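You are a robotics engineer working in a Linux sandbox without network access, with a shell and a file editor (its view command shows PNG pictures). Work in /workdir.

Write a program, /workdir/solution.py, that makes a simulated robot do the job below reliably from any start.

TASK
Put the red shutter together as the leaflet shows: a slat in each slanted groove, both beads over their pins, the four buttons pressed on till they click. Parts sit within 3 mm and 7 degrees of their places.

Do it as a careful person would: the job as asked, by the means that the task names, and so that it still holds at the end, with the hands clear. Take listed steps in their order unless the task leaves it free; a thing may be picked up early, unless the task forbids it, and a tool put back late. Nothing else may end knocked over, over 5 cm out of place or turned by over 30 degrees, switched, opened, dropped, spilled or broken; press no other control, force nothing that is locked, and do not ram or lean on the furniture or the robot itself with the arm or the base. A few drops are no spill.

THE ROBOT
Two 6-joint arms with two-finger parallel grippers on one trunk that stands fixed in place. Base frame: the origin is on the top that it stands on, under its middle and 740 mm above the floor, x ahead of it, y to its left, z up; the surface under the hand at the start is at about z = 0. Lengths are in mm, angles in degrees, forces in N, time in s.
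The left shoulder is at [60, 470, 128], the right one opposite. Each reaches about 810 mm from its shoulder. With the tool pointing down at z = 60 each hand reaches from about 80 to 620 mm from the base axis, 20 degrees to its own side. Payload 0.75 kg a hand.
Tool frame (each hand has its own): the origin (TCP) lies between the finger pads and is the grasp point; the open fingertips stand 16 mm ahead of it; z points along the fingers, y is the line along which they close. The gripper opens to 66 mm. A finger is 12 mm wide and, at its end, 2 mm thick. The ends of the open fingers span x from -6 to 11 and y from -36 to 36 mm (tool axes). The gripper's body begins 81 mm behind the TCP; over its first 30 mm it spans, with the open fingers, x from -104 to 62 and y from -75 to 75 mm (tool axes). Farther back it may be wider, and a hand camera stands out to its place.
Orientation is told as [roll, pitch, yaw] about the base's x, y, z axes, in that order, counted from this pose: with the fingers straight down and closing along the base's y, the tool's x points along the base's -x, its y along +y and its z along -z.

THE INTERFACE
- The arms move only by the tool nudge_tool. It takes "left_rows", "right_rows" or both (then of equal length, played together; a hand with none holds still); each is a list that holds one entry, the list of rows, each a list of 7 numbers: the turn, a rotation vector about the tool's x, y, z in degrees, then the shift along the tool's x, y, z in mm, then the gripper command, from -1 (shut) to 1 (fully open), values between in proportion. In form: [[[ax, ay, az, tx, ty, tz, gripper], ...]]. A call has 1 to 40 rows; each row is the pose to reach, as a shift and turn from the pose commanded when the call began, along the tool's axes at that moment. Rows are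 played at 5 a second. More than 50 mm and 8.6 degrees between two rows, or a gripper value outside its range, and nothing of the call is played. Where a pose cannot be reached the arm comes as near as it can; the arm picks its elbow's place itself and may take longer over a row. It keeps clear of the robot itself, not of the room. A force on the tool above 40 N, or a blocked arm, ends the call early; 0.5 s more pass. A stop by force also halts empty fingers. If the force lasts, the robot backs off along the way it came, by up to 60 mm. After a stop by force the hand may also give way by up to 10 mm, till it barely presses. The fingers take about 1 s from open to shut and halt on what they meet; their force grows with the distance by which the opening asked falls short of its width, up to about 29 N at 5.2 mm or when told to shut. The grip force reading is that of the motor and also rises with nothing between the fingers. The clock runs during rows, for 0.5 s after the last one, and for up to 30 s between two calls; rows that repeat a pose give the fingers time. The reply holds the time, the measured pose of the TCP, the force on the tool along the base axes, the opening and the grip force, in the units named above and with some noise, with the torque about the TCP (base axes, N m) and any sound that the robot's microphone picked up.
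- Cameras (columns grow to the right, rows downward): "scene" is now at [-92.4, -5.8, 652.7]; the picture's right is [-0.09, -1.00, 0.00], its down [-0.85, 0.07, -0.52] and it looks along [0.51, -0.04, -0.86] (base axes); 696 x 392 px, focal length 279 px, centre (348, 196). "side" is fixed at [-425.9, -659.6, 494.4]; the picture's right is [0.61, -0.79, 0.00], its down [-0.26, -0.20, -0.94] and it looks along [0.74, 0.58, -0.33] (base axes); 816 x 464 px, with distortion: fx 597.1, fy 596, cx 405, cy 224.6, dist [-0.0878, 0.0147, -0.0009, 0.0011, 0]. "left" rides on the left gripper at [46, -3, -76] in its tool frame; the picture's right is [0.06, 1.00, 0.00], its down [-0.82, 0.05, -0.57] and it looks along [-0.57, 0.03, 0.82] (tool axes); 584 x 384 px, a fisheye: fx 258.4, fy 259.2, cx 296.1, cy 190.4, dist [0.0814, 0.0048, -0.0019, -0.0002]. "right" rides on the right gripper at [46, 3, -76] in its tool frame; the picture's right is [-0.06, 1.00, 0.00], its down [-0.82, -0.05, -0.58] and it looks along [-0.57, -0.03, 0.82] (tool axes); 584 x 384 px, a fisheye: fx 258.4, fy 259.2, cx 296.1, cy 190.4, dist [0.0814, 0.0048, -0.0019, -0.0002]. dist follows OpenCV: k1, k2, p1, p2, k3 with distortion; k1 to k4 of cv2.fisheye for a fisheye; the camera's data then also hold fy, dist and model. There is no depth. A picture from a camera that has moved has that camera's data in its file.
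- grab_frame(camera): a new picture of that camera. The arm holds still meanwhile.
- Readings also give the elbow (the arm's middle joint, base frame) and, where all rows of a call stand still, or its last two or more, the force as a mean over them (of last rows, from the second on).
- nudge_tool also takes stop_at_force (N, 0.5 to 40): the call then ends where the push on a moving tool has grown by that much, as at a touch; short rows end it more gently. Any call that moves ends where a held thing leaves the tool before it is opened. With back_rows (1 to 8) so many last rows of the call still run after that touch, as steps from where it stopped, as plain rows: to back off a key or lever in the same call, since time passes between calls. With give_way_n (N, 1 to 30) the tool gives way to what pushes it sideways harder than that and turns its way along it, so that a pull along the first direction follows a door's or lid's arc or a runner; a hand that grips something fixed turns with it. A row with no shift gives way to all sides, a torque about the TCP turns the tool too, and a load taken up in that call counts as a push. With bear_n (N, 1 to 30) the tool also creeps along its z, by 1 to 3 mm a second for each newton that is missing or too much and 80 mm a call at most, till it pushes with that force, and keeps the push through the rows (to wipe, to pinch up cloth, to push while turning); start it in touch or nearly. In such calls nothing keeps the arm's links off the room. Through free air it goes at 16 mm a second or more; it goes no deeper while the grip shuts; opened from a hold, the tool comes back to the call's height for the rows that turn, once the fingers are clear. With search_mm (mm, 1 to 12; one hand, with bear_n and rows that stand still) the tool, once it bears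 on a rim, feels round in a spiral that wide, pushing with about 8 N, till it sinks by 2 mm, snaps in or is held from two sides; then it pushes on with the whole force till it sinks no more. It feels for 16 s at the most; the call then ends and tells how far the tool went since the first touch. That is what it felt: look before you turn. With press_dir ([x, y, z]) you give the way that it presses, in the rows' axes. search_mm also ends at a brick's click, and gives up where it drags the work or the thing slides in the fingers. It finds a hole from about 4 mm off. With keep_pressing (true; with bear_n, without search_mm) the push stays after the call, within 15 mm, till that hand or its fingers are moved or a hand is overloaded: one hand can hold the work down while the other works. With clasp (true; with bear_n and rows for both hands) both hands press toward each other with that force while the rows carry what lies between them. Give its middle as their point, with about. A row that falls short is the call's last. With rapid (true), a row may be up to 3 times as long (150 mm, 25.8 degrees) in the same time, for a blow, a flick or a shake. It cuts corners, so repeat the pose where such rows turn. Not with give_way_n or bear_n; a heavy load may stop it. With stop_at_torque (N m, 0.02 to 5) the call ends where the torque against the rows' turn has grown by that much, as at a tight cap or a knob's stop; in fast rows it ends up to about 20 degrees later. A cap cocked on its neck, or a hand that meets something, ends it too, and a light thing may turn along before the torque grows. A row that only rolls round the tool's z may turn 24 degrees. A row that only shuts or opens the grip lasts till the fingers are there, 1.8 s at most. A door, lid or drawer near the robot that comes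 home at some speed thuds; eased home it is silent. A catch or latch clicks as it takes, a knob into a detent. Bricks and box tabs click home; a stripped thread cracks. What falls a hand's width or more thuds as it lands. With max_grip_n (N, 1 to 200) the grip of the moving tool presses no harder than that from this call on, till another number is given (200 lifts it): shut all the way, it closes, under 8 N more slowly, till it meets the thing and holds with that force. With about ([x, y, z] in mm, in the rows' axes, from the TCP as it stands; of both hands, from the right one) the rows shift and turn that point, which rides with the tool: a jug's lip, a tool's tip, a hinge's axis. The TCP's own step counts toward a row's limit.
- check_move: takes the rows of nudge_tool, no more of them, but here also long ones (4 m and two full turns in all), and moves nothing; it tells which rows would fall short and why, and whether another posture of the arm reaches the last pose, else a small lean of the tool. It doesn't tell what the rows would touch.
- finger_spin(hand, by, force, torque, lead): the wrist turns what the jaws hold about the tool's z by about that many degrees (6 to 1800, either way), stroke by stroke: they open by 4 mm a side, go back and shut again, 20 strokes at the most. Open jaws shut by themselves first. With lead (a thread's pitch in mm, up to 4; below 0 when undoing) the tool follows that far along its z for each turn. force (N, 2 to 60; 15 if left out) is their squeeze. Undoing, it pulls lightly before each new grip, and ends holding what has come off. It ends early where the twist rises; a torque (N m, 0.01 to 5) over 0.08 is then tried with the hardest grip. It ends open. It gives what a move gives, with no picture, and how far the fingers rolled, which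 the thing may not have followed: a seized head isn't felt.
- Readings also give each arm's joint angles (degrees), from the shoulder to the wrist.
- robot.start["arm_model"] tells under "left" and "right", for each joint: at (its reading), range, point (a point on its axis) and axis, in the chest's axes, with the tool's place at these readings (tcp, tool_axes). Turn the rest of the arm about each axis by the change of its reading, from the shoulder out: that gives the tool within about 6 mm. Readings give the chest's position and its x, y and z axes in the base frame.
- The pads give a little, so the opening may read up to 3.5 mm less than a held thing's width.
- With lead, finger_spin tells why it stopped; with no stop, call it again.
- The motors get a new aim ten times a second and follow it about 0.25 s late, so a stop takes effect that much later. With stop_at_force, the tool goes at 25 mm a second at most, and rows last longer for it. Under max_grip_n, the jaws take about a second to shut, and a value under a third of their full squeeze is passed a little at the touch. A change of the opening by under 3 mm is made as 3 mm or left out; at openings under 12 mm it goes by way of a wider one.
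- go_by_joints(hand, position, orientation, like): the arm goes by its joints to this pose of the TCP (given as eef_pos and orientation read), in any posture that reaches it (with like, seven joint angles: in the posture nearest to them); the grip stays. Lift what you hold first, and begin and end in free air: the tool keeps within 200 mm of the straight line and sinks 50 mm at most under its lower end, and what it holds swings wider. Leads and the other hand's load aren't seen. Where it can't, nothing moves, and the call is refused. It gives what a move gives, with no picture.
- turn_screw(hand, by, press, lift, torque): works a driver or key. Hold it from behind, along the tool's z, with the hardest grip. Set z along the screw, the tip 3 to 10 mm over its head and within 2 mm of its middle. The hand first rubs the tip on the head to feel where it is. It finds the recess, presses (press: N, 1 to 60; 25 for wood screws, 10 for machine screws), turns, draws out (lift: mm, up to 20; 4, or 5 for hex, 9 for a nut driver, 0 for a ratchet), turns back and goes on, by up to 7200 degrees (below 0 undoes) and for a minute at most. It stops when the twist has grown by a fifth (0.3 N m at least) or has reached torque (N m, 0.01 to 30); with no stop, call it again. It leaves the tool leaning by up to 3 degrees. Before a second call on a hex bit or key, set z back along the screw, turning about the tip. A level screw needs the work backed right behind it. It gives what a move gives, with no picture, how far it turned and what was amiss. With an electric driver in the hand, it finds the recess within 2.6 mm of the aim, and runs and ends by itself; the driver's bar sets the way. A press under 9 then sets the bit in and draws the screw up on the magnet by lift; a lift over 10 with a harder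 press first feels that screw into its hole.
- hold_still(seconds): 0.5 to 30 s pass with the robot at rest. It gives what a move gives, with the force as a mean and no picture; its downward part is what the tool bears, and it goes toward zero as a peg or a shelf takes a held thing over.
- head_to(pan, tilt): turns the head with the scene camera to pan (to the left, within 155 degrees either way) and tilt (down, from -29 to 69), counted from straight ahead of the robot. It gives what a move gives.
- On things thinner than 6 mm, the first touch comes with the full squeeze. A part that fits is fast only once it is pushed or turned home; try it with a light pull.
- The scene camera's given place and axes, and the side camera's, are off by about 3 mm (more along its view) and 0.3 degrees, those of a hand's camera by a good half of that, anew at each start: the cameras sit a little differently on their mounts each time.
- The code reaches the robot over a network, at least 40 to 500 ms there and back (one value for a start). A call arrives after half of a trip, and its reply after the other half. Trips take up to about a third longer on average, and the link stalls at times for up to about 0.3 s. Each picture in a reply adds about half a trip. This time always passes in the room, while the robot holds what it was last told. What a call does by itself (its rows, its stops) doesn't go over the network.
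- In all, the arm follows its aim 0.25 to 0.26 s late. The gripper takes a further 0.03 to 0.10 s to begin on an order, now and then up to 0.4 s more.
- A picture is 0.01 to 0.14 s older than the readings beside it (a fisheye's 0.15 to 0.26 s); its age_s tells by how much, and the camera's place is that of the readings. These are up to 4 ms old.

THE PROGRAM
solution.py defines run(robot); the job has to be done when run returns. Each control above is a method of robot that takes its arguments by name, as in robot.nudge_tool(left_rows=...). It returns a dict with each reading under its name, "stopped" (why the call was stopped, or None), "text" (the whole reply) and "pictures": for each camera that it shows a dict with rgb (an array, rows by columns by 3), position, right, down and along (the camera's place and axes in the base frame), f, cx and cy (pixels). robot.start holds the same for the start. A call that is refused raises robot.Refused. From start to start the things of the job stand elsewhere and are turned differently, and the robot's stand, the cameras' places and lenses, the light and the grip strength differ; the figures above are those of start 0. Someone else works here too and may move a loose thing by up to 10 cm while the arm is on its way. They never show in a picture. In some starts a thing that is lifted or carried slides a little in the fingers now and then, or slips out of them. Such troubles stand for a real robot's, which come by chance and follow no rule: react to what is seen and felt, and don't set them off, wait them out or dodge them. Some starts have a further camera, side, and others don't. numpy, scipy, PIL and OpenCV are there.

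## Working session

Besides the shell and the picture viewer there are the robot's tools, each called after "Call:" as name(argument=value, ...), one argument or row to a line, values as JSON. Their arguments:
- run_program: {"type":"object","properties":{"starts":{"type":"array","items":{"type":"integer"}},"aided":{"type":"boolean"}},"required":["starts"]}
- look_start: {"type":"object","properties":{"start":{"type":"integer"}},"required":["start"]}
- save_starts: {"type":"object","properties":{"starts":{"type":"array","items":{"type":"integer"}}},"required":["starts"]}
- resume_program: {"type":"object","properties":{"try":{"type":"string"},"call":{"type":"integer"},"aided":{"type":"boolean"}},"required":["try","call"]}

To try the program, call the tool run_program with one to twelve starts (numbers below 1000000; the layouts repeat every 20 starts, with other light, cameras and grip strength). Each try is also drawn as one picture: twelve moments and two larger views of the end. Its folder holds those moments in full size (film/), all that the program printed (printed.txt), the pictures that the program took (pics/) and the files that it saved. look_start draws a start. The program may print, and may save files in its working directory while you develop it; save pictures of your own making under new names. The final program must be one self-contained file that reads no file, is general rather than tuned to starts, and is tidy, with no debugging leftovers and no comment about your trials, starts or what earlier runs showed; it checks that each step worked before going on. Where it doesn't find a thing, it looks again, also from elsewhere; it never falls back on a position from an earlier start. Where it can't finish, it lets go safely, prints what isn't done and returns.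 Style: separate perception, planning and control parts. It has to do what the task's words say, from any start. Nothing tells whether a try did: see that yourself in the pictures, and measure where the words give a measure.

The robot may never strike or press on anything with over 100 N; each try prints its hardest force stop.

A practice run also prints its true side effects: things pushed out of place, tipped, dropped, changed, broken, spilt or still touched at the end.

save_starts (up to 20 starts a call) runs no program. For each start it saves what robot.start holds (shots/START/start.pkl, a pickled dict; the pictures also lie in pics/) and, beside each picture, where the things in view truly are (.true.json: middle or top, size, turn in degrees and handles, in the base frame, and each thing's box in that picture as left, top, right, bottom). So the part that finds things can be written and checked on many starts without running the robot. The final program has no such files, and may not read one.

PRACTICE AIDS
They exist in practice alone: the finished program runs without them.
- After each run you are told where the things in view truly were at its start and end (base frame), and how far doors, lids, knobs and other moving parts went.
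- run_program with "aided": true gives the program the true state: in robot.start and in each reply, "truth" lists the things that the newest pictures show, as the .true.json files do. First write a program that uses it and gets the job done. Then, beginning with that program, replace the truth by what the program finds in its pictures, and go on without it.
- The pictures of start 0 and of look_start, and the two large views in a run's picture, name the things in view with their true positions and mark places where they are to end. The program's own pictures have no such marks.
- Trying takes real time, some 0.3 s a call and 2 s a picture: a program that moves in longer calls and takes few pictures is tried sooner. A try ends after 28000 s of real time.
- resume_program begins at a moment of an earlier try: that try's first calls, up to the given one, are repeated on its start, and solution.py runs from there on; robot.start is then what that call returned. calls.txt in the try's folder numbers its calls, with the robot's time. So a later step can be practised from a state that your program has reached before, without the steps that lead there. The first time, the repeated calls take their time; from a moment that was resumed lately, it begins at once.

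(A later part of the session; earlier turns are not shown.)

Call:
run_program(
  starts=[64,65,66,67,68,69,70,71,72,73,74,75],
)

```text
start 64: the program ran to its end; ended at 1137 s after 451 calls; force stops 0; side effects: none; picture: runs/038_start64/film.png
truly, at the start (base frame, mm): shutter slat middle [457.0, 327.0, 24.0], turned 0.0 degrees; shutter slat middle [451.0, 294.0, 24.0], turned 0.0 degrees; shutter slat middle [444.0, 261.0, 24.0], turned 0.0 degrees; shutter slat middle [438.0, 227.0, 24.0], turned 0.0 degrees; shutter slat middle [432.0, 194.0, 24.0], turned 0.0 degrees; shutter slat middle [446.0, -349.0, 24.0], turned -90.0 degrees; shutter slat middle [446.0, -383.0, 24.0], turned -90.0 degrees; shutter slat middle [446.0, -417.0, 24.0], turned -90.0 degrees; shutter slat middle [446.0, -451.0, 24.0], turned -90.0 degrees; cover bead middle [199.0, -80.0, 17.0], turned -90.0 degrees; cover bead middle [248.0, -80.0, 17.0], turned -90.0 degrees; wooden button middle [115.0, 49.0, 8.0], turned -111.0 degrees; wooden button middle [159.0, -32.0, 8.0], turned -88.0 degrees; wooden button middle [249.0, -345.0, 8.0], turned 58.0 degrees; wooden button middle [317.0, -382.0, 8.0], turned 171.0 degrees; red shutter frame middle [390.0, -80.0, 40.0], turned -90.0 degrees
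truly, at the end (base frame, mm): shutter slat middle [390.0, 76.0, 32.0], turned -90.0 degrees; shutter slat middle [390.0, -56.0, 32.0], turned -90.0 degrees; shutter slat middle [390.0, -23.0, 32.0], turned -90.0 degrees; shutter slat middle [391.0, 43.0, 32.0], turned -90.0 degrees; shutter slat middle [390.0, 10.0, 32.0], turned -90.0 degrees; shutter slat middle [390.0, -89.0, 32.0], turned 90.0 degrees; shutter slat middle [391.0, -122.0, 32.0], turned 90.0 degrees; shutter slat middle [391.0, -155.0, 32.0], turned 90.0 degrees; shutter slat middle [390.0, -188.0, 32.0], turned 90.0 degrees; cover bead middle [476.0, -80.0, 56.0], turned -90.0 degrees; cover bead middle [304.0, -79.0, 56.0], turned -90.0 degrees; wooden button middle [476.0, -210.0, 68.0], turned -132.0 degrees; wooden button middle [476.0, 50.0, 68.0], turned -116.0 degrees; wooden button middle [304.0, 50.0, 68.0], turned 124.0 degrees; wooden button middle [304.0, -210.0, 68.0], turned -167.0 degrees; slat comb middle [446.0, -400.0, 9.0], turned -90.0 degrees
Setback: a button is not where it was.

start 65: the program ran to its end; ended at 1103 s after 471 calls; force stops 0; side effects: none; picture: runs/038_start65/film.png
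truly, at the start (base frame, mm): shutter slat middle [270.0, 324.0, 24.0], turned -90.0 degrees; shutter slat middle [261.0, 292.0, 24.0], turned -90.0 degrees; shutter slat middle [253.0, 259.0, 24.0], turned -90.0 degrees; shutter slat middle [244.0, 226.0, 24.0], turned -90.0 degrees; shutter slat middle [236.0, 193.0, 24.0], turned -90.0 degrees; shutter slat middle [270.0, -382.0, 24.0], turned -90.0 degrees; shutter slat middle [279.0, -415.0, 24.0], turned -90.0 degrees; shutter slat middle [288.0, -448.0, 24.0], turned -90.0 degrees; shutter slat middle [297.0, -481.0, 24.0], turned -90.0 degrees; cover bead middle [91.0, -102.0, 17.0], turned -89.0 degrees; cover bead middle [140.0, -101.0, 17.0], turned -89.0 degrees; wooden button middle [-38.0, -97.0, 8.0], turned -52.0 degrees; wooden button middle [117.0, 274.0, 8.0], turned -34.0 degrees; wooden button middle [248.0, -316.0, 8.0], turned 166.0 degrees; wooden button middle [117.0, -369.0, 8.0], turned -14.0 degrees; red shutter frame middle [290.0, -80.0, 40.0], turned -90.0 degrees
truly, at the end (base frame, mm): shutter slat middle [290.0, -56.0, 32.0], turned -90.0 degrees; shutter slat middle [290.0, -23.0, 32.0], turned -90.0 degrees; shutter slat middle [290.0, 10.0, 32.0], turned -90.0 degrees; shutter slat middle [290.0, 43.0, 32.0], turned -90.0 degrees; shutter slat middle [290.0, 76.0, 32.0], turned -90.0 degrees; shutter slat middle [290.0, -188.0, 32.0], turned 90.0 degrees; shutter slat middle [290.0, -155.0, 32.0], turned 90.0 degrees; shutter slat middle [290.0, -122.0, 32.0], turned 90.0 degrees; shutter slat middle [290.0, -89.0, 32.0], turned 90.0 degrees; cover bead middle [376.0, -79.0, 56.0], turned -90.0 degrees; cover bead middle [204.0, -79.0, 56.0], turned -90.0 degrees;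 wooden button middle [204.0, 50.0, 68.0], turned -94.0 degrees; wooden button middle [376.0, 50.0, 68.0], turned -14.0 degrees; wooden button middle [376.0, -210.0, 68.0], turned 126.0 degrees; wooden button middle [204.0, -210.0, 68.0], turned -10.0 degrees; slat comb middle [284.0, -432.0, 9.0], turned -75.0 degrees
Setback: a button is not where it was.

start 66: the program ran to its end; ended at 1404 s after 572 calls; force stops 0; side effects: none; picture: runs/038_start66/film.png
truly, at the start (base frame, mm): shutter slat middle [342.0, 355.0, 24.0], turned 0.0 degrees; shutter slat middle [335.0, 321.0, 24.0], turned 0.0 degrees; shutter slat middle [329.0, 288.0, 24.0], turned 0.0 degrees; shutter slat middle [322.0, 255.0, 24.0], turned 0.0 degrees; shutter slat middle [315.0, 221.0, 24.0], turned 0.0 degrees; shutter slat middle [371.0, -325.0, 24.0], turned -90.0 degrees; shutter slat middle [376.0, -359.0, 24.0], turned -90.0 degrees; shutter slat middle [381.0, -393.0, 24.0], turned -90.0 degrees; shutter slat middle [386.0, -426.0, 24.0], turned -90.0 degrees; cover bead middle [189.0, -63.0, 17.0], turned -89.0 degrees; cover bead middle [238.0, -62.0, 17.0], turned -89.0 degrees; wooden button middle [145.0, 76.0, 8.0], turned 165.0 degrees; wooden button middle [144.0, 372.0, 8.0], turned -165.0 degrees; wooden button middle [270.0, -386.0, 8.0], turned -1.0 degrees; wooden button middle [149.0, -350.0, 8.0], turned 36.0 degrees; red shutter frame middle [390.0, -80.0, 40.0], turned -90.0 degrees
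truly, at the end (base frame, mm): shutter slat middle [391.0, -89.0, 32.0], turned -90.0 degrees; shutter slat middle [391.0, 76.0, 32.0], turned -90.0 degrees; shutter slat middle [390.0, -56.0, 32.0], turned -90.0 degrees; shutter slat middle [394.0, 11.0, 30.0], turned -110.0 degrees; shutter slat middle [390.0, 43.0, 32.0], turned -90.0 degrees; shutter slat middle [391.0, -122.0, 32.0], turned 90.0 degrees; shutter slat middle [391.0, -23.0, 32.0], turned 90.0 degrees; shutter slat middle [391.0, -188.0, 32.0], turned 90.0 degrees; shutter slat middle [391.0, -155.0, 32.0], turned 90.0 degrees; cover bead middle [101.0, -157.0, 5.0], turned -90.0 degrees; cover bead middle [238.0, -62.0, 17.0], turned -89.0 degrees; wooden button middle [145.0, 76.0, 8.0], turned 165.0 degrees; wooden button middle [144.0, 372.0, 8.0], turned -165.0 degrees; wooden button middle [270.0, -386.0, 8.0], turned -1.0 degrees; wooden button middle [149.0, -350.0, 8.0], turned 36.0 degrees; slat comb middle [378.0, -374.0, 9.0], turned -82.0 degrees
Setback: a slat is not in the fingers.
Setback: the other hand missed the slat.
Setback: the other hand missed the slat.
Setback: the other hand missed the slat.
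Setback: the other hand missed the slat.
Setback: the other hand missed the slat.
Setback: the other hand missed the slat.
Setback: the other hand missed the slat.
Setback: the other hand missed the slat.
Setback: the other hand missed the slat.
Setback: the other hand missed the slat.
Setback: the other hand missed the slat.
Setback: the other hand missed the slat.
Setback: the other hand missed the slat.
Setback: the other hand missed the slat.
Setback: a slat missed its seat.
Setback: a slat missed its seat.
Setback: a slat had to be pushed home.
Setback: a slat missed its seat.
Setback: a slat missed its seat.
Setback: a bead missed its seat.
Setback: a bead missed its seat.
Setback: a bead missed its seat.
Setback: a bead missed its seat.
Setback: a bead missed its seat.
Setback: a bead missed its seat.
Giving up: too much went wrong.
Not done: 2 of 2 beads are not in place.
Not done: 4 of 4 buttons are not in place.
Not done: a slat is not known to be home.

start 67: the program ran to its end; ended at 1882 s after 685 calls; force stops 1, the hardest at 40 N; side effects: none; picture: runs/038_start67/film.png
truly, at the start (base frame, mm): shutter slat middle [382.0, 409.0, 24.0], turned -90.0 degrees; shutter slat middle [376.0, 376.0, 24.0], turned -90.0 degrees; shutter slat middle [369.0, 342.0, 24.0], turned -90.0 degrees; shutter slat middle [363.0, 309.0, 24.0], turned -90.0 degrees; shutter slat middle [356.0, 276.0, 24.0], turned -90.0 degrees; shutter slat middle [410.0, -338.0, 24.0], turned 0.0 degrees; shutter slat middle [395.0, -369.0, 24.0], turned 0.0 degrees; shutter slat middle [380.0, -399.0, 24.0], turned 0.0 degrees; shutter slat middle [365.0, -430.0, 24.0], turned 0.0 degrees; cover bead middle [151.0, 5.0, 17.0], turned -93.0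 degrees; cover bead middle [200.0, 2.0, 17.0], turned -93.0 degrees; wooden button middle [71.0, 45.0, 8.0], turned 9.0 degrees; wooden button middle [190.0, 406.0, 8.0], turned 55.0 degrees; wooden button middle [212.0, -283.0, 8.0], turned -90.0 degrees; wooden button middle [61.0, -284.0, 8.0], turned -151.0 degrees; slat comb middle [369.0, 342.0, 9.0], turned -101.0 degrees
truly, at the end (base frame, mm): shutter slat middle [341.0, -5.0, 32.0], turned -90.0 degrees; shutter slat middle [340.0, 127.0, 32.0], turned 90.0 degrees; shutter slat middle [341.0, 61.0, 32.0], turned -90.0 degrees; shutter slat middle [340.0, 28.0, 32.0], turned -90.0 degrees; shutter slat middle [345.0, 88.0, 41.0], turned -127.0 degrees; shutter slat middle [347.0, -44.0, 31.0], turned 73.0 degrees; shutter slat middle [340.0, -71.0, 32.0], turned 90.0 degrees; shutter slat middle [342.0, -104.0, 32.0], turned 90.0 degrees; shutter slat middle [340.0, -137.0, 32.0], turned 90.0 degrees; cover bead middle [56.0, -120.0, 5.0], turned 1.0 degrees; cover bead middle [137.0, -319.0, 5.0], turned 0.0 degrees; wooden button middle [71.0, 45.0, 8.0], turned 9.0 degrees; wooden button middle [190.0, 406.0, 8.0], turned 55.0 degrees; wooden button middle [212.0, -283.0, 8.0], turned -90.0 degrees; wooden button middle [61.0, -284.0, 8.0], turned -151.0 degrees; slat comb middle [387.0, -385.0, 9.0], turned -116.0 degrees
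Setback: a slat missed its seat.
Setback: a slat had to be pushed home.
Setback: a slat had to be pushed home.
Setback: a slat had to be pushed home.
Setback: a bead missed its seat.
Setback: a bead missed its seat.
Setback: a bead missed its seat.
Setback: a bead missed its seat.
Setback: a bead missed its seat.
Setback: a bead missed its seat.
Setback: a bead missed its seat.
Setback: a bead missed its seat.
Setback: a bead missed its seat.
Setback: a bead missed its seat.
Setback: a bead missed its seat.
Setback: a bead missed its seat.
Setback: a bead missed its seat.
Setback: a bead missed its seat.
Setback: a bead missed its seat.
Setback: a bead missed its seat.
Setback: a bead missed its seat.
Setback: a bead missed its seat.
Setback: a bead missed its seat.
Setback: a bead missed its seat.
Setback: a bead missed its seat.
Setback: a bead missed its seat.
Giving up: too much went wrong.
Not done: 2 of 2 beads are not in place.
Not done: 4 of 4 buttons are not in place.
Not done: a slat is not known to be home.
Not done: a slat is not known to be home.

start 68: the program ran to its end; ended at 999 s after 457 calls; force stops 0; side effects: none; picture: runs/038_start68/film.png
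truly, at the start (base frame, mm): shutter slat middle [365.0, 456.0, 24.0], turned 0.0 degrees; shutter slat middle [352.0, 425.0, 24.0], turned 0.0 degrees; shutter slat middle [340.0, 393.0, 24.0], turned 0.0 degrees; shutter slat middle [327.0, 362.0, 24.0], turned 0.0 degrees; shutter slat middle [315.0, 330.0, 24.0], turned 0.0 degrees; shutter slat middle [428.0, -268.0, 24.0], turned -90.0 degrees; shutter slat middle [439.0, -300.0, 24.0], turned -90.0 degrees; shutter slat middle [450.0, -332.0, 24.0], turned -90.0 degrees; shutter slat middle [461.0, -364.0, 24.0], turned -90.0 degrees; cover bead middle [202.0, -100.0, 17.0], turned -88.0 degrees; cover bead middle [251.0, -98.0, 17.0], turned -88.0 degrees; wooden button middle [130.0, 303.0, 8.0], turned 20.0 degrees; wooden button middle [267.0, 252.0, 8.0], turned 12.0 degrees; wooden button middle [257.0, 178.0, 8.0], turned -23.0 degrees; wooden button middle [153.0, -317.0, 8.0], turned -65.0 degrees; red shutter frame middle [390.0, 20.0, 40.0], turned -90.0 degrees
truly, at the end (base frame, mm): shutter slat middle [390.0, 176.0, 32.0], turned 90.0 degrees; shutter slat middle [390.0, 143.0, 32.0], turned 90.0 degrees; shutter slat middle [391.0, 77.0, 32.0], turned -90.0 degrees; shutter slat middle [390.0, 44.0, 32.0], turned -90.0 degrees; shutter slat middle [390.0, 110.0, 32.0], turned -90.0 degrees; shutter slat middle [390.0, -55.0, 32.0], turned 90.0 degrees; shutter slat middle [390.0, -88.0, 32.0], turned 90.0 degrees; shutter slat middle [390.0, -22.0, 32.0], turned 90.0 degrees; shutter slat middle [391.0, 11.0, 32.0], turned 90.0 degrees; cover bead middle [476.0, 20.0, 56.0], turned -90.0 degrees; cover bead middle [304.0, 20.0, 56.0], turned -90.0 degrees; wooden button middle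 [304.0, 150.0, 68.0], turned 20.0 degrees; wooden button middle [476.0, 150.0, 68.0], turned 13.0 degrees; wooden button middle [304.0, -110.0, 68.0], turned -83.0 degrees; wooden button middle [476.0, -110.0, 68.0], turned -84.0 degrees; slat comb middle [340.0, 393.0, 9.0], turned -112.0 degrees
Setback: a slat missed its seat.
Setback: a bead missed its seat.

start 69: the program ran to its end; ended at 1820 s after 701 calls; force stops 6, the hardest at 43 N; side effects: none; picture: runs/038_start69/film.png
truly, at the start (base frame, mm): shutter slat middle [372.0, 379.0, 24.0], turned 0.0 degrees; shutter slat middle [375.0, 345.0, 24.0], turned 0.0 degrees; shutter slat middle [379.0, 311.0, 24.0], turned 0.0 degrees; shutter slat middle [382.0, 278.0, 24.0], turned 0.0 degrees; shutter slat middle [385.0, 244.0, 24.0], turned 0.0 degrees; shutter slat middle [425.0, -316.0, 24.0], turned 0.0 degrees; shutter slat middle [441.0, -346.0, 24.0], turned 0.0 degrees; shutter slat middle [457.0, -375.0, 24.0], turned 0.0 degrees; shutter slat middle [474.0, -405.0, 24.0], turned 0.0 degrees; cover bead middle [156.0, -66.0, 17.0], turned -91.0 degrees; cover bead middle [205.0, -67.0, 17.0], turned -91.0 degrees; wooden button middle [83.0, 126.0, 8.0], turned 13.0 degrees; wooden button middle [221.0, 281.0, 8.0], turned 124.0 degrees; wooden button middle [73.0, -91.0, 8.0], turned -157.0 degrees; wooden button middle [248.0, -359.0, 8.0], turned 60.0 degrees; red shutter frame middle [340.0, -30.0, 40.0], turned -90.0 degrees
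truly, at the end (base frame, mm): shutter slat middle [340.0, -38.0, 32.0], turned -90.0 degrees; shutter slat middle [340.0, 28.0, 32.0], turned -90.0 degrees; shutter slat middle [341.0, -5.0, 32.0], turned -90.0 degrees; shutter slat middle [340.0, 127.0, 32.0], turned 90.0 degrees; shutter slat middle [341.0, 61.0, 32.0], turned -90.0 degrees; shutter slat middle [341.0, -137.0, 32.0], turned 90.0 degrees; shutter slat middle [341.0, -71.0, 32.0], turned 90.0 degrees; shutter slat middle [339.0, -100.0, 29.0], turned 68.0 degrees; shutter slat middle [341.0, 94.0, 32.0], turned 90.0 degrees; cover bead middle [387.0, -28.0, 56.0], turned -95.0 degrees; cover bead middle [254.0, -30.0, 56.0], turned -90.0 degrees; wooden button middle [255.0, 101.0, 68.0], turned 57.0 degrees; wooden button middle [427.0, 101.0, 68.0], turned 113.0 degrees; wooden button middle [450.0, 128.0, 9.0], turned 91.0 degrees; wooden button middle [255.0, -159.0, 68.0], turned 99.0 degrees; slat comb middle [379.0, 301.0, 9.0], turned -83.0 degrees
Setback: a slat had to be pushed home.
Setback: a slat had to be pushed home.
Setback: a slat had to be pushed home.
Setback: a bead missed its seat.
Setback: a bead missed its seat.
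Setback: a bead missed its seat.
Setback: a bead missed its seat.
Setback: a bead missed its seat.
Setback: a button did not click.
Setback: a button did not click.
Setback: a button did not click.
Setback: a button did not click.
Setback: a button did not click.
Setback: a button did not click.
Setback: a button is not where it was.
Setback: a button missed its seat.
Setback: a button missed its seat.
Setback: a button missed its seat.
Not done: a slat is not known to be home.
Not done: a button is not known to be home.

start 70: the program ran to its end; ended at 1022 s after 422 calls; force stops 0; side effects: none; picture: runs/038_start70/film.png
truly, at the start (base frame, mm): shutter slat middle [391.0, 371.0, 24.0], turned -90.0 degrees; shutter slat middle [395.0, 337.0, 24.0], turned -90.0 degrees; shutter slat middle [400.0, 303.0, 24.0], turned -90.0 degrees; shutter slat middle [404.0, 269.0, 24.0], turned -90.0 degrees; shutter slat middle [408.0, 236.0, 24.0], turned -90.0 degrees; shutter slat middle [419.0, -322.0, 24.0], turned -90.0 degrees; shutter slat middle [416.0, -356.0, 24.0], turned -90.0 degrees; shutter slat middle [413.0, -390.0, 24.0], turned -90.0 degrees; shutter slat middle [410.0, -424.0, 24.0], turned -90.0 degrees; cover bead middle [139.0, -5.0, 17.0], turned -94.0 degrees; cover bead middle [188.0, -8.0, 17.0], turned -94.0 degrees; wooden button middle [199.0, 289.0, 8.0], turned 19.0 degrees; wooden button middle [138.0, 288.0, 8.0], turned 146.0 degrees; wooden button middle [77.0, -140.0, 8.0], turned -92.0 degrees; wooden button middle [75.0, -266.0, 8.0], turned -74.0 degrees; red shutter frame middle [340.0, -30.0, 40.0], turned -90.0 degrees
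truly, at the end (base frame, mm): shutter slat middle [340.0, -5.0, 32.0], turned -90.0 degrees; shutter slat middle [341.0, 94.0, 32.0], turned -90.0 degrees; shutter slat middle [341.0, 28.0, 32.0], turned -90.0 degrees; shutter slat middle [344.0, 62.0, 30.0], turned -111.0 degrees; shutter slat middle [341.0, 126.0, 32.0], turned 90.0 degrees; shutter slat middle [341.0, -39.0, 32.0], turned 90.0 degrees; shutter slat middle [340.0, -104.0, 32.0], turned 90.0 degrees; shutter slat middle [341.0, -71.0, 32.0], turned 90.0 degrees; shutter slat middle [341.0, -137.0, 32.0], turned 90.0 degrees; cover bead middle [138.0, -321.0, 5.0], turned 0.0 degrees; cover bead middle [354.0, -471.0, 5.0], turned 180.0 degrees; wooden button middle [199.0, 289.0, 8.0], turned 19.0 degrees; wooden button middle [138.0, 288.0, 8.0], turned 146.0 degrees; wooden button middle [77.0, -140.0, 8.0], turned -92.0 degrees; wooden button middle [75.0, -266.0, 8.0], turned -74.0 degrees; slat comb middle [415.0, -374.0, 9.0], turned -95.0 degrees
Setback: a slat is not in the fingers.
Setback: a slat missed its seat.
Setback: a slat is not in the fingers.
Setback: a slat had to be pushed home.
Setback: a bead missed its seat.
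Setback: a bead missed its seat.
Setback: a bead missed its seat.
Setback: a bead missed its seat.
Setback: a bead missed its seat.
Setback: a bead missed its seat.
Setback: no room to set the bead down.
Setback: no room to set the bead down.
Setback: no room to set the bead down.
Setback: no room to set the bead down.
Setback: no room to set the bead down.
Setback: no room to set the bead down.
Setback: no room to set the bead down.
Setback: no room to set the bead down.
Setback: no room to set the bead down.
Setback: no room to set the bead down.
Setback: no room to set the bead down.
Setback: no room to set the bead down.
Setback: no room to set the bead down.
Setback: no room to set the bead down.
Setback: no room to set the bead down.
Setback: no room to set the bead down.
Giving up: too much went wrong.
The right arm could not withdraw: no room to set the bead down.
Not done: 2 of 2 beads are not in place.
Not done: 4 of 4 buttons are not in place.
Not done: a slat is not known to be home.

start 71: the program ran to its end; ended at 834 s after 285 calls; force stops 0; side effects: none; picture: runs/038_start71/film.png
truly, at the start (base frame, mm): shutter slat middle [412.0, 331.0, 24.0], turned -90.0 degrees; shutter slat middle [424.0, 299.0, 24.0], turned -90.0 degrees; shutter slat middle [435.0, 267.0, 24.0], turned -90.0 degrees; shutter slat middle [447.0, 235.0, 24.0], turned -90.0 degrees; shutter slat middle [458.0, 203.0, 24.0], turned -90.0 degrees; shutter slat middle [406.0, -329.0, 24.0], turned -90.0 degrees; shutter slat middle [401.0, -363.0, 24.0], turned -90.0 degrees; shutter slat middle [396.0, -397.0, 24.0], turned -90.0 degrees; shutter slat middle [390.0, -430.0, 24.0], turned -90.0 degrees; cover bead middle [203.0, -96.0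, 17.0], turned -90.0 degrees; cover bead middle [252.0, -96.0, 17.0], turned -90.0 degrees; wooden button middle [189.0, 166.0, 8.0], turned -131.0 degrees; wooden button middle [209.0, 228.0, 8.0], turned 176.0 degrees; wooden button middle [267.0, -520.0, 8.0], turned -67.0 degrees; wooden button middle [267.0, -415.0, 8.0], turned -179.0 degrees; slat comb middle [435.0, 267.0, 9.0], turned -70.0 degrees
truly, at the end (base frame, mm): shutter slat middle [412.0, 331.0, 24.0], turned -90.0 degrees; shutter slat middle [424.0, 299.0, 24.0], turned -90.0 degrees; shutter slat middle [435.0, 267.0, 24.0], turned -90.0 degrees; shutter slat middle [447.0, 235.0, 24.0], turned -90.0 degrees; shutter slat middle [458.0, 203.0, 24.0], turned -90.0 degrees; shutter slat middle [104.0, -122.0, 18.0], turned 0.0 degrees; shutter slat middle [391.0, -155.0, 32.0], turned 90.0 degrees; shutter slat middle [391.0, -395.0, 24.0], turned -23.0 degrees; shutter slat middle [391.0, -188.0, 32.0], turned 90.0 degrees; cover bead middle [203.0, -96.0, 17.0], turned -90.0 degrees; cover bead middle [252.0, -96.0, 17.0], turned -90.0 degrees; wooden button middle [189.0, 166.0, 8.0], turned -131.0 degrees; wooden button middle [209.0, 228.0, 8.0], turned 176.0 degrees; wooden button middle [267.0, -520.0, 8.0], turned -67.0 degrees; wooden button middle [267.0, -415.0, 8.0], turned -179.0 degrees; slat comb middle [398.0, -379.0, 9.0], turned -99.0 degrees
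Setback: a slat is not in the fingers.
Setback: a slat is not seen to sit well in the fingers.
Setback: the other hand missed the slat.
Setback: the other hand missed the slat.
Setback: the other hand missed the slat.
Setback: the other hand missed the slat.
Setback: the other hand missed the slat.
Setback: the other hand missed the slat.
Setback: the other hand missed the slat.
Setback: the other hand missed the slat.
Setback: the other hand missed the slat.
Setback: the other hand missed the slat.
Setback: the other hand missed the slat.
Setback: the other hand missed the slat.
Setback: the other hand missed the slat.
Setback: the other hand missed the slat.
Setback: the other hand missed the slat.
Setback: the other hand missed the slat.
Setback: the other hand missed the slat.
Setback: the other hand missed the slat.
Setback: the other hand missed the slat.
Setback: the other hand missed the slat.
Setback: the other hand missed the slat.
Setback: the other hand missed the slat.
Setback: the other hand missed the slat.
Setback: the other hand missed the slat.
Giving up: too much went wrong.
Not done: 7 of 9 slats are not in place.
Not done: 2 of 2 beads are not in place.
Not done: 4 of 4 buttons are not in place.

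start 72: the program ran to its end; ended at 1147 s after 465 calls; force stops 0; side effects: none; picture: runs/038_start72/film.png
truly, at the start (base frame, mm): shutter slat middle [283.0, 305.0, 24.0], turned -106.0 degrees; shutter slat middle [288.0, 272.0, 24.0], turned -90.0 degrees; shutter slat middle [292.0, 238.0, 24.0], turned -106.0 degrees; shutter slat middle [297.0, 204.0, 24.0], turned -90.0 degrees; shutter slat middle [301.0, 170.0, 24.0], turned -90.0 degrees; shutter slat middle [353.0, -362.0, 24.0], turned -63.0 degrees; shutter slat middle [374.0, -388.0, 24.0], turned -63.0 degrees; shutter slat middle [395.0, -415.0, 24.0], turned -63.0 degrees; shutter slat middle [416.0, -442.0, 24.0], turned -63.0 degrees; cover bead middle [205.0, -125.0, 17.0], turned -92.0 degrees; cover bead middle [254.0, -127.0, 17.0], turned -92.0 degrees; wooden button middle [461.0, 287.0, 8.0], turned -34.0 degrees; wooden button middle [263.0, 403.0, 8.0], turned 146.0 degrees; wooden button middle [192.0, -338.0, 8.0], turned -102.0 degrees; wooden button middle [119.0, -261.0, 8.0], turned -2.0 degrees; red shutter frame middle [390.0, -80.0, 40.0], turned -90.0 degrees
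truly, at the end (base frame, mm): shutter slat middle [390.0, -89.0, 32.0], turned -90.0 degrees; shutter slat middle [391.0, 43.0, 32.0], turned -90.0 degrees; shutter slat middle [390.0, 10.0, 32.0], turned -90.0 degrees; shutter slat middle [390.0, -56.0, 32.0], turned -90.0 degrees; shutter slat middle [390.0, -23.0, 32.0], turned -90.0 degrees; shutter slat middle [390.0, -155.0, 32.0], turned 90.0 degrees; shutter slat middle [391.0, -122.0, 32.0], turned 90.0 degrees; shutter slat middle [391.0, -188.0, 32.0], turned 90.0 degrees; shutter slat middle [390.0, 76.0, 32.0], turned 90.0 degrees; cover bead middle [304.0, -79.0, 56.0], turned -90.0 degrees; cover bead middle [476.0, -80.0, 56.0], turned -90.0 degrees; wooden button middle [476.0, 50.0, 68.0], turned -51.0 degrees; wooden button middle [304.0, 50.0, 68.0], turned 104.0 degrees; wooden button middle [304.0, -210.0, 68.0], turned -119.0 degrees; wooden button middle [476.0, -210.0, 68.0], turned -39.0 degrees; slat comb middle [385.0, -403.0, 9.0], turned -52.0 degrees
Setback: a button is not where it was.
Setback: a button is not where it was.
Setback: a button is not where it was.

start 73: the program ran to its end; ended at 1442 s after 570 calls; force stops 1, the hardest at 40 N; side effects: none; picture: runs/038_start73/film.png
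truly, at the start (base frame, mm): shutter slat middle [316.0, 356.0, 24.0], turned -90.0 degrees; shutter slat middle [314.0, 322.0, 24.0], turned -90.0 degrees; shutter slat middle [312.0, 288.0, 24.0], turned -90.0 degrees; shutter slat middle [310.0, 254.0, 24.0], turned -90.0 degrees; shutter slat middle [308.0, 220.0, 24.0], turned -90.0 degrees; shutter slat middle [466.0, -321.0, 24.0], turned -90.0 degrees; shutter slat middle [463.0, -355.0, 24.0], turned -90.0 degrees; shutter slat middle [461.0, -388.0, 24.0], turned -90.0 degrees; shutter slat middle [458.0, -422.0, 24.0], turned -90.0 degrees; cover bead middle [187.0, -88.0, 17.0], turned -97.0 degrees; cover bead middle [236.0, -94.0, 17.0], turned -97.0 degrees; wooden button middle [186.0, 282.0, 8.0], turned 161.0 degrees; wooden button middle [291.0, 452.0, 8.0], turned -151.0 degrees; wooden button middle [253.0, -312.0, 8.0], turned -169.0 degrees; wooden button middle [115.0, -365.0, 8.0], turned 146.0 degrees; slat comb middle [312.0, 288.0, 9.0], turned -94.0 degrees
truly, at the end (base frame, mm): shutter slat middle [389.0, -5.0, 32.0], turned -90.0 degrees; shutter slat middle [389.0, 28.0, 32.0], turned -90.0 degrees; shutter slat middle [389.0, 61.0, 32.0], turned -90.0 degrees; shutter slat middle [389.0, 94.0, 32.0], turned -90.0 degrees; shutter slat middle [389.0, 127.0, 32.0], turned -90.0 degrees; shutter slat middle [390.0, -38.0, 32.0], turned 90.0 degrees; shutter slat middle [389.0, -71.0, 32.0], turned 90.0 degrees; shutter slat middle [389.0, -104.0, 32.0], turned 90.0 degrees; shutter slat middle [390.0, -137.0, 32.0], turned 90.0 degrees; cover bead middle [475.0, -28.0, 56.0], turned -90.0 degrees; cover bead middle [303.0, -30.0, 56.0], turned -90.0 degrees; wooden button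 middle [475.0, 101.0, 68.0], turned 178.0 degrees; wooden button middle [303.0, 101.0, 68.0], turned 144.0 degrees; wooden button middle [476.0, -159.0, 68.0], turned -163.0 degrees; wooden button middle [304.0, -159.0, 68.0], turned 128.0 degrees; slat comb middle [312.0, 288.0, 9.0], turned -94.0 degrees
Setback: a slat missed its seat.
Setback: a slat missed its seat.
Setback: a slat missed its seat.
Setback: a button did not click.
Setback: a pose is out of reach.
Setback: a button did not click.
Setback: a button did not click.
Setback: a button did not click.
Setback: a button did not click.
Not done: a button is not known to be home.

start 74: the program ran to its end; ended at 1183 s after 483 calls; force stops 0; side effects: none; picture: runs/038_start74/film.png
truly, at the start (base frame, mm): shutter slat middle [270.0, 445.0, 24.0], turned -90.0 degrees; shutter slat middle [267.0, 411.0, 24.0], turned -90.0 degrees; shutter slat middle [264.0, 377.0, 24.0], turned -90.0 degrees; shutter slat middle [261.0, 343.0, 24.0], turned -90.0 degrees; shutter slat middle [258.0, 309.0, 24.0], turned -90.0 degrees; shutter slat middle [381.0, -246.0, 24.0], turned -90.0 degrees; shutter slat middle [378.0, -280.0, 24.0], turned -90.0 degrees; shutter slat middle [374.0, -314.0, 24.0], turned -90.0 degrees; shutter slat middle [370.0, -348.0, 24.0], turned -90.0 degrees; cover bead middle [190.0, 82.0, 17.0], turned -94.0 degrees; cover bead middle [239.0, 78.0, 17.0], turned -94.0 degrees; wooden button middle [431.0, 422.0, 8.0], turned 52.0 degrees; wooden button middle [102.0, 230.0, 8.0], turned -30.0 degrees; wooden button middle [258.0, -399.0, 8.0], turned 2.0 degrees; wooden button middle [250.0, -177.0, 8.0], turned 177.0 degrees; slat comb middle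 [376.0, -297.0, 9.0], turned -96.0 degrees
truly, at the end (base frame, mm): shutter slat middle [390.0, 44.0, 32.0], turned -90.0 degrees; shutter slat middle [390.0, 77.0, 32.0], turned -90.0 degrees; shutter slat middle [390.0, 110.0, 32.0], turned -90.0 degrees; shutter slat middle [390.0, 176.0, 32.0], turned 90.0 degrees; shutter slat middle [390.0, 143.0, 32.0], turned 90.0 degrees; shutter slat middle [390.0, -22.0, 32.0], turned 90.0 degrees; shutter slat middle [390.0, 11.0, 32.0], turned 90.0 degrees; shutter slat middle [390.0, -55.0, 32.0], turned 90.0 degrees; shutter slat middle [390.0, -88.0, 32.0], turned 90.0 degrees; cover bead middle [476.0, 20.0, 56.0], turned -90.0 degrees; cover bead middle [304.0, 21.0, 56.0], turned -90.0 degrees; wooden button middle [304.0, 151.0, 68.0], turned -7.0 degrees; wooden button middle [476.0, 150.0, 68.0], turned 16.0 degrees; wooden button middle [304.0, -109.0, 68.0], turned 40.0 degrees; wooden button middle [476.0, -110.0, 68.0], turned 176.0 degrees; slat comb middle [264.0, 373.0, 9.0], turned -95.0 degrees
Setback: a slat is not in the fingers.
Setback: a slat is not in the fingers.
Setback: a bead is not in the fingers.
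Setback: a bead is not in the fingers.

start 75: the program ran to its end; ended at 1066 s after 450 calls; force stops 0; side effects: none; picture: runs/038_start75/film.png
truly, at the start (base frame, mm): shutter slat middle [302.0, 303.0, 24.0], turned -90.0 degrees; shutter slat middle [299.0, 270.0, 24.0], turned -90.0 degrees; shutter slat middle [296.0, 236.0, 24.0], turned -90.0 degrees; shutter slat middle [293.0, 202.0, 24.0], turned -90.0 degrees; shutter slat middle [290.0, 168.0, 24.0], turned -90.0 degrees; shutter slat middle [428.0, -365.0, 24.0], turned 0.0 degrees; shutter slat middle [430.0, -399.0, 24.0], turned 0.0 degrees; shutter slat middle [433.0, -433.0, 24.0], turned 0.0 degrees; shutter slat middle [436.0, -467.0, 24.0], turned 0.0 degrees; cover bead middle [157.0, -99.0, 17.0], turned -95.0 degrees; cover bead middle [206.0, -103.0, 17.0], turned -95.0 degrees; wooden button middle [330.0, 392.0, 8.0], turned -113.0 degrees; wooden button middle [243.0, 411.0, 8.0], turned 36.0 degrees; wooden button middle [253.0, -540.0, 8.0], turned 108.0 degrees; wooden button middle [271.0, -334.0, 8.0], turned 141.0 degrees; red shutter frame middle [390.0, -80.0, 40.0], turned -90.0 degrees
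truly, at the end (base frame, mm): shutter slat middle [391.0, 11.0, 32.0], turned -90.0 degrees; shutter slat middle [391.0, -55.0, 32.0], turned -90.0 degrees; shutter slat middle [391.0, -22.0, 32.0], turned -90.0 degrees; shutter slat middle [391.0, 44.0, 32.0], turned -90.0 degrees; shutter slat middle [391.0, 77.0, 32.0], turned -90.0 degrees; shutter slat middle [391.0, -89.0, 32.0], turned 90.0 degrees; shutter slat middle [391.0, -121.0, 32.0], turned 90.0 degrees; shutter slat middle [391.0, -155.0, 32.0], turned 90.0 degrees; shutter slat middle [391.0, -187.0, 32.0], turned 90.0 degrees; cover bead middle [477.0, -80.0, 56.0], turned -90.0 degrees; cover bead middle [305.0, -79.0, 56.0], turned -90.0 degrees; wooden button middle [477.0, 51.0, 68.0], turned -139.0 degrees; wooden button middle [305.0, 51.0, 68.0], turned 1.0 degrees; wooden button middle [477.0, -209.0, 68.0], turned 168.0 degrees; wooden button middle [305.0, -209.0, 68.0], turned 142.0 degrees; slat comb middle [432.0, -416.0, 9.0], turned -85.0 degrees
Setback: a bead missed its seat.
Setback: a button is not where it was.
```

```bash
cd /workdir && md5sum solution.py && ls runs/038_start67 runs/038_start67/pics | head -30; ls runs/038_start67/pics | wc -l; head -30 runs/038_start67/calls.txt; cat hooks.py; cat dev.py; cat mkres.py; cat replay.py | head -50
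```

```text
756b15729ff8fed4d1ea4298ad8f707e  solution.py
runs/038_start67:
calls.txt
film
film.png
pics
printed.txt
solution.py

runs/038_start67/pics:
000_left.json
000_left.png
000_right.json
000_right.png
000_scene.json
000_scene.png
000_side.json
000_side.png
007_scene.json
007_scene.png
009_left.json
009_left.png
012_left.json
012_left.png
015_left.json
015_left.png
018_left.json
018_left.png
021_left.json
021_left.png
025_right.json
300
1 1.5 s head_to
2 2.8 s go_by_joints
3 5.6 s nudge_tool
4 6.8 s go_by_joints
5 9.6 s nudge_tool
6 10.1 s grab_frame
7 14.2 s nudge_tool
8 14.7 s grab_frame
9 18.6 s nudge_tool
10 19.0 s grab_frame
11 24.3 s nudge_tool
12 24.8 s grab_frame
13 30.6 s nudge_tool
14 31.1 s grab_frame
15 35.8 s nudge_tool
16 36.3 s grab_frame
17 40.6 s nudge_tool
18 44.3 s nudge_tool
19 44.8 s grab_frame
20 48.5 s nudge_tool
21 49.0 s grab_frame
22 54.1 s nudge_tool
23 54.5 s grab_frame
24 60.3 s nudge_tool
25 60.7 s grab_frame
26 65.0 s nudge_tool
27 65.4 s grab_frame
28 69.4 s nudge_tool
29 69.9 s grab_frame
30 78.2 s nudge_tool

# ---- dev hooks
import pickle,time,traceback
np.set_printoptions(precision=2,suppress=True,linewidth=200)
LOG=[]
import builtins
_TXT=open('log.txt','w')
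def print(*a):
    builtins.print(*a,file=_TXT,flush=True)
    if str(a[0]).startswith(('Giving','Not done','Traceback','The ','Setback')): builtins.print(*a)
def note(*a): LOG.append(a)
_call=Link.call
def call(self,name,**k):
    self.n=getattr(self,'n',0)+1
    r=_call(self,name,**k)
    extra=[l for l in r['text'].split('\n') if not l.startswith(('clock','left_','right_','chest','head pan','stops so far','stopped')) and 'joints allow' not in l] if name!='grab_frame' else []
    if extra or r.get('stopped'): print('  [%d]'%self.n,name,(r.get('stopped') or '')[:150],' | '.join(extra)[:200])
    note('call',self.n,name,k,{a:b for a,b in r.items() if a not in('pictures','text')}); return r
Link.call=call
_pic=Link.picture
def picture(self,camera):
    v=_pic(self,camera); self.p=getattr(self,'p',-1)+1; v.n=self.p; note('pic',v.n,self.n); v.camera=camera; return v
Link.picture=picture
_fit=fit_shape
def fit_shape(view,shape,seen,spread,reaches=(8,5,3,2),pivot=None,blockers=()):
    f=_fit(view,shape,seen,spread,reaches,pivot,blockers)
    name=[k for k,v in globals().items() if v is shape and k.endswith('SHAPE')]
    rec=('fit',getattr(view,'n',-1),getattr(view,'camera','scene'),name[0] if name else '?',seen,spread,reaches,pivot,[(b.place,2*b.half) for b in blockers],f.seen,f.count,f.share,view.place.copy(),getattr(view,'joints',None),f.covariance)
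    f.rec=rec
    return f
_fit_in=fit_in
LAST={}
def fit_in(view,shape,place,*a,**k):
    f=_fit_in(view,shape,place,*a,**k); LOG.append(f.rec+(place,)); LAST.setdefault('fits',[]).append('%d/%.2f'%(f.count,f.share)+('/%.2f'%f.fair)*bool(f.fair!=f.share)); return f
def fits(): return ' '.join(LAST.pop('fits',[])[:6])
_learn=Friction.learn
def learn(self,loads,way,lead):
    note('land',id(self),loads,way,lead,self.lead(loads,way)); _learn(self,loads,way,lead)
Friction.learn=learn
def six(t): return np.r_[t[:3,3],turn_of(t)].round(1)
def wrap(cls,name,before=None,after=None):
    f=getattr(cls,name)
    def g(self,*a,**k):
        s=before(self,*a,**k) if before else None
        r=f(self,*a,**k)
        if after: after(self,r,s,*a,**k)
        return r
    setattr(cls,name,g)
def pn(link): return 'c%d p%d'%(getattr(link,'n',0),getattr(link,'p',-1))
wrap(Job,'take',lambda J,part,seat,way: print(pn(J.link),'TAKE',part.form,part.place[:3,3].round(),'->',seat[:3,3].round(),way.arm.side,way.lean,'t=%.0f'%J.link.reading['clock']))
wrap(Job,'look_for',lambda J,*a: fits(),lambda J,r,s,forms,point,*a: print(pn(J.link),'look',*forms,point.round(),'lacking',J.bench.lacking(forms[0].split()[-1])))
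wrap(Job,'pass_slat',lambda J,g: print(pn(J.link),' PASS'))
wrap(Job,'set_down',lambda J,*a: print(pn(J.link),' SET DOWN'))
def _a(J,r,s,arm,place,fitting):
    LAST['place']=place=lifted(place,-fitting.above); print('   above',six(inv(place)@arm.place()@arm.held),arm.side)
wrap(Job,'line_up',None,_a)
def _a(J,r,s,arm,seat):
    place=LAST.pop('place'); note('lower',arm.part.kind,arm.side,r)
    print('   last',six(inv(place)@arm.place()@arm.held),'F',arm.value('wrist_force')) if r else print('   MISS')
wrap(Job,'insert',lambda *a: LAST.pop('place',0),_a)
def _a(J,r,s,arm,place): print('   stand d',gap(s[0],arm.held)[2].round(1),'calls',J.link.n-s[1],'F',arm.value('wrist_force'))
wrap(Job,'stand',lambda J,arm,*a: (arm.held,J.link.n),_a)
def _b(B,arm,view,*a): fits(); return arm.held
def _a(B,r,s,arm,view,*a):
    d=gap(s,arm.held).round(1)
    if 'place' in LAST: print('   p%d stage'%view.n,six(inv(LAST['place'])@arm.place()@arm.held),'F',arm.value('wrist_force'),'d',d,fits(),'' if r else 'NOFIT')
    else: print('   p%d held d'%view.n,d,fits(),'' if r else 'NOFIT')
wrap(Bench,'see_held',_b,_a)
wrap(Bench,'see_frame',lambda *a: fits(),lambda B,r,s,arm,view: print('   p%d NOFRAME'%view.n,fits()) if r is B.frame and B.free_seats('bead') else None)
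wrap(Bench,'see_seated',lambda *a: fits(),lambda B,r,s,arm,view,part: print('   p%d seated'%view.n,None if r is None else round(r,1),fits()))
_off=Bench.see_offered
def see_offered(view,place):
    fits(); r=_off(view,place); print('   p%d offered'%view.n,'NOFIT' if r is place else six(inv(place)@r),fits()); return r
Bench.see_offered=staticmethod(see_offered)
def _b(A,*a): return six(inv(LAST['place'])@A.place()@A.held)[:3] if A.part and 'place' in LAST else None
def _a(A,r,s,point,force): print('   push',round(norm(force),1),A.value('eef_pos'),A.value('wrist_force')) if s is None else print('   coax',s,'->',_b(A),A.value('wrist_force'))
wrap(Arm,'push',_b,_a)
def dump(): pickle.dump(LOG,open('log.pkl','wb'))
_run=run
def run(robot):
    t=time.time(); c=time.process_time()
    try: (go if 'go' in globals() else _run)(robot)
    except Exception: print(traceback.format_exc()[-1200:])
    finally: dump(); print('END real %.0f cpu %.0f'%(time.time()-t,time.process_time()-c))

# ---- snapshots
SNAPS=[]; SIGHT=[]
wrap(Calibration,'learn_grip',lambda C,arm,seen: SIGHT.append((arm.side,seen)))
wrap(Calibration,'learn_frame',lambda C,arm,joints,fit: SIGHT.append((arm.side,joints,fit.seen,fit.covariance)))
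def seat_index(p): return next((i for i,s in enumerate(SEATS[p.kind]) if s is p.seat),None)
def snapshot(J,*a):
    B=J.bench; ix=lambda p: None if p is None else B.parts.index(p)
    SNAPS.append(copy.deepcopy(dict(n=J.link.n,p=J.link.p,frame=B.frame,leaflet=(B.leaflet.place,2*B.leaflet.half),first=B.calibration.first_frame,values=B.calibration.values,sight=list(SIGHT),
      parts=[(p.form,p.place,seat_index(p),p.seated) for p in B.parts],stands=[(0,b.place,2*b.half) for b in B.stands],
      arms=[(a.aim,a.aim_known,a.opening,ix(a.part),a.held,a.friction.factors,a.friction.doubt) for a in J.arms],
      tries=J.tries,misses=J.misses,unchecked=J.unchecked and (J.arms.index(J.unchecked[0]),ix(J.unchecked[1]),J.unchecked[2]),trail=J.trail,clicked=J.link.clicked,
      reading={k:v for k,v in J.link.reading.items() if k not in('pictures','text','truth')})))
wrap(Job,'advance',snapshot)
def restore(robot,start,S):
    now=robot.start
    class R:
        Refused=robot.Refused
        def __getattr__(s,k): return getattr(robot,k)
    r=R(); r.start=start; J=Job(r); B=J.bench
    J.link.reading.update(S['reading']); J.link.n=0; J.link.p=-1; J.link.clicked=S['clicked']
    B.frame=S['frame']; B.leaflet=Box(*S['leaflet']); C=B.calibration=Calibration(J.arms,S['first']); C.values=S['values']
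    real=C.learn; C.learn=lambda arm,m: C.sightings.append([arm,m,None])
    for s in S['sight']:
        arm=J.arms[s[0]=='right']
        C.learn_grip(arm,s[1]) if len(s)==2 else C.learn_frame(arm,s[1],Fit(s[2],s[3]))
    del C.learn
    for a in J.arms: a.chain=C.chain(a,C.values)
    for kind,place,seat,seated in S['parts']:
        p=Part(kind,place); p.seat=None if seat is None else SEATS[p.kind][seat]; p.seated=seated; B.parts.append(p)
    B.stands=[b for k,p,s in S['stands'] for b in ([c.moved(lifted(p,14)) for c in STANDS['slat']] if abs(s[0]-124)<.1 else [Box(p,s)])]
    for a,(aim,known,op,part,held,f,d) in zip(J.arms,S['arms']):
        a.aim,a.aim_known,a.opening,a.part,a.held=aim,known,op,None if part is None else B.parts[part],held; a.friction.factors,a.friction.doubt=f,d
    u=S['unchecked']; J.unchecked=u and (J.arms[u[0]],B.parts[u[1]],u[2]); J.trail=S['trail']; J.tries=S.get('tries',0); J.misses=S.get('misses',0)
    return J
def slim(start):
    s=dict(start); s['pictures']={k:{**v,'rgb':np.zeros((8,8,3),np.uint8)} for k,v in start['pictures'].items()}; s.pop('truth',0); return s
_init=Job.__init__
def __init__(J,robot): _init(J,robot); LAST['start']=slim(robot.start)
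Job.__init__=__init__
def dump(): pickle.dump(LOG,open('log.pkl','wb')); pickle.dump((LAST.get('start'),SNAPS),open('snaps.pkl','wb'))
def carry_on(J):
    J.prepare=lambda: None
    try: J.assemble()
    except (Blocked,GiveUp) as t: print(f"Giving up: {t}.")
    J.withdraw(); J.report()
import glob,pickle,sys
exec(''.join(open(f).read() for f in sorted(glob.glob('/workdir/src/*.py'))))
np.set_printoptions(precision=2,suppress=True,linewidth=220)
def save(n,rgb): cv2.imwrite('/workdir/v/'+n+'.png',np.ascontiguousarray(np.clip(rgb,0,255).astype(np.uint8)[...,::-1]))
def overlay(view,items,s=2,blockers=()):
    im=cv2.resize(view.rgb,None,fx=s,fy=s,interpolation=cv2.INTER_CUBIC).clip(0,255).astype(np.uint8)
    for shape,seen in items:
        idx,px,n,cr=shape.visible(view,seen,blockers)
        if not len(idx): continue
        off,found,hid,fad=find_edges(view,px,n,cr,shape.paint,2)
        for p,o,f,h in zip(px,off,found,hid):
            col=(0,255,0) if f and abs(o)<.8 else ((0,128,255) if h else (255,255,0))
            cv2.circle(im,tuple(np.round((p+.5)*s-.5).astype(int)),1,col,-1)
    return im
def grid(ims,cols):
    ims=list(ims)
    while len(ims)%cols: ims.append(np.zeros_like(ims[0]))
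    return np.vstack([np.hstack(ims[i:i+cols]) for i in range(0,len(ims),cols)])
class FakeRobot:
    class Refused(Exception): pass
    def __init__(s,k):
        import truth; s.start=truth.start(k)
import json,os
def rundir(r): return sorted(glob.glob('/workdir/runs/%03d_*'%r))[0] if isinstance(r,int) else '/workdir/runs/'+r
def loadlog(r): return pickle.load(open(rundir(r)+'/log.pkl','rb'))
def picfiles(r): return [f for f in sorted(glob.glob(rundir(r)+'/pics/*.png'),key=lambda f:int(os.path.basename(f).split('_')[0])) if not os.path.basename(f).startswith('000')]
def loadview(r,n):
    f=picfiles(r)[n]
    d=json.load(open(f[:-4]+'.json')); d['rgb']=cv2.imread(f)[...,::-1]
    return View(d)
def showfits(r,ns,s=1.5,cols=3,name='a',crop=None):
    L=loadlog(r); ims=[]
    for n in ns:
        v=loadview(r,n); im=cv2.resize(v.rgb,None,fx=s,fy=s,interpolation=cv2.INTER_CUBIC).clip(0,255).astype(np.uint8)
        for l in L:
            if l[0]=='fit' and l[1]==n and l[3] in globals():
                shape=globals()[l[3]]; idx,px,nr,cr=shape.visible(v,l[9],[Box(a,b) for a,b in l[8]])
                if not len(idx): continue
                off,found,hid,fad=find_edges(v,px,nr,cr,shape.paint,2)
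                for p,o,f,h in zip(px,off,found,hid):
                    col=(0,255,0) if f and abs(o)<.8 else ((0,128,255) if h else (255,255,0))
                    cv2.circle(im,tuple(np.round((p+.5)*s-.5).astype(int)),1,col,-1)
        if crop: im=im[int(crop[1]*s):int(crop[3]*s),int(crop[0]*s):int(crop[2]*s)].copy()
        cv2.putText(im,str(n),(5,18),0,.6,(0,255,255),2); ims.append(im)
    h=max(i.shape[0] for i in ims); w=max(i.shape[1] for i in ims)
    save(name,grid([np.pad(i,((0,h-i.shape[0]),(0,w-i.shape[1]),(0,0))) for i in ims],cols))
def bestfits(r,shape):
    best={}
    for l in loadlog(r):
        if l[0]=='fit' and l[3]==shape and l[2]!='scene' and (l[1] not in best or l[11]*min(l[10],30)>best[l[1]][11]*min(best[l[1]][10],30)): best[l[1]]=l
    return best
def zoom(v,shape,seen,blockers=(),half=None,size=300,text='',dots=True):
    c=v.pixels(seen[:3,3]); half=half or max(20,int(258*20/norm(seen[:3,3]))); s=size/(2*half)
    M=np.array([[s,0,size/2-s*c[0]],[0,s,size/2-s*c[1]]]); im=cv2.warpAffine(v.rgb,M,(size,size),flags=cv2.INTER_CUBIC).clip(0,255).astype(np.uint8)
    idx,px,nr,cr=shape.visible(v,seen,blockers)
    if len(idx) and dots:
        off,found,hid,fad=find_edges(v,px,nr,cr,shape.paint,2)
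        for p,o,f,h in zip(px,off,found,hid):
            cv2.circle(im,tuple(np.round(M@np.r_[p,1]).astype(int)),2,(0,255,0) if f and abs(o)<.8 else ((0,128,255) if h else (255,255,0)),-1)
    cv2.putText(im,text,(5,18),0,.55,(0,255,255),2); return im
def calls(r,p0,p1,side=None):
    L=loadlog(r); pic={l[1]:l[2] for l in L if l[0]=='pic'}
    for l in L:
        if l[0]=='call' and pic[p0]<=l[1]<=pic.get(p1,1e9):
            k,rep=l[3],l[4]
            if l[2]=='grab_frame': print(l[1],'pic',[n for n in pic if pic[n]==l[1]],k); continue
            for s in ('left','right'):
                if s+'_rows' in k or k.get('hand')==s: print(l[1],l[2],s,len(k[s+'_rows'][0]) if s+'_rows' in k else '',rep['clock'],rep[s+'_eef_pos'],rep[s+'_orientation'],'F',rep[s+'_wrist_force'],'w',rep[s+'_width'],rep[s+'_grasp_force'],rep['stopped'] or '')
# mkres.py run [call] : lists the snapshots, or writes res.py for the one at that call
import sys,pickle,base64,zlib
start,S=pickle.load(open('/workdir/runs/'+sys.argv[1]+'/snaps.pkl','rb'))
if len(sys.argv)<3:
    print(' '.join('%d:%d%s%s'%(s['n'],sum(p[3] for p in s['parts']),'h'*any(a[3] is not None for a in s['arms']),'u'*bool(s['unchecked'])) for s in S))
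else:
    s=[s for s in S if s['n']==int(sys.argv[2])][-1]
    open('/workdir/res.py','w').write("\nimport base64,zlib\nSTART,SNAP=pickle.loads(zlib.decompress(base64.b64decode(%r)))\ndef go(robot): (step if 'step' in globals() else carry_on)(restore(robot,START,SNAP))\n"%base64.b64encode(zlib.compress(pickle.dumps((start,s)))))
# replay.py run srcdir : replays a logged run offline with that code to get snapshots
import sys,glob,pickle,os,json,cv2
run_,src=sys.argv[1:3]; d='/workdir/runs/'+run_
L=[l for l in pickle.load(open(d+'/log.pkl','rb')) if l[0]=='call']
files=sorted(glob.glob(d+'/pics/*.png'),key=lambda f:int(os.path.basename(f).split('_')[0]))
def pic(f): p=json.load(open(f[:-4]+'.json')); p['rgb']=cv2.imread(f)[...,::-1]; return p
later=[f for f in files if not os.path.basename(f).startswith('000')]
sys.path.insert(0,'/workdir'); import truth
os.makedirs('/tmp/rp'+run_,exist_ok=True); os.chdir('/tmp/rp'+run_)
exec(''.join(open(f).read() for f in sorted(glob.glob('/workdir/'+src+'/*.py')))+open('/workdir/hooks.py').read()); SETBACKS=6
class Rb:
    class Refused(Exception): pass
    start=truth.start(int(run_.split('start')[1]))
    def __getattr__(s,name):
        def f(**k):
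            l=L.pop(0); assert l[2]==name,(l[1],l[2],name)
            r=dict(l[4]); r['text']=''
            if name=='grab_frame': r['pictures']={k['camera']:pic(later.pop(0))}
            return r
        return f
run(Rb()); os.system('cp snaps.pkl log.txt '+d)
```

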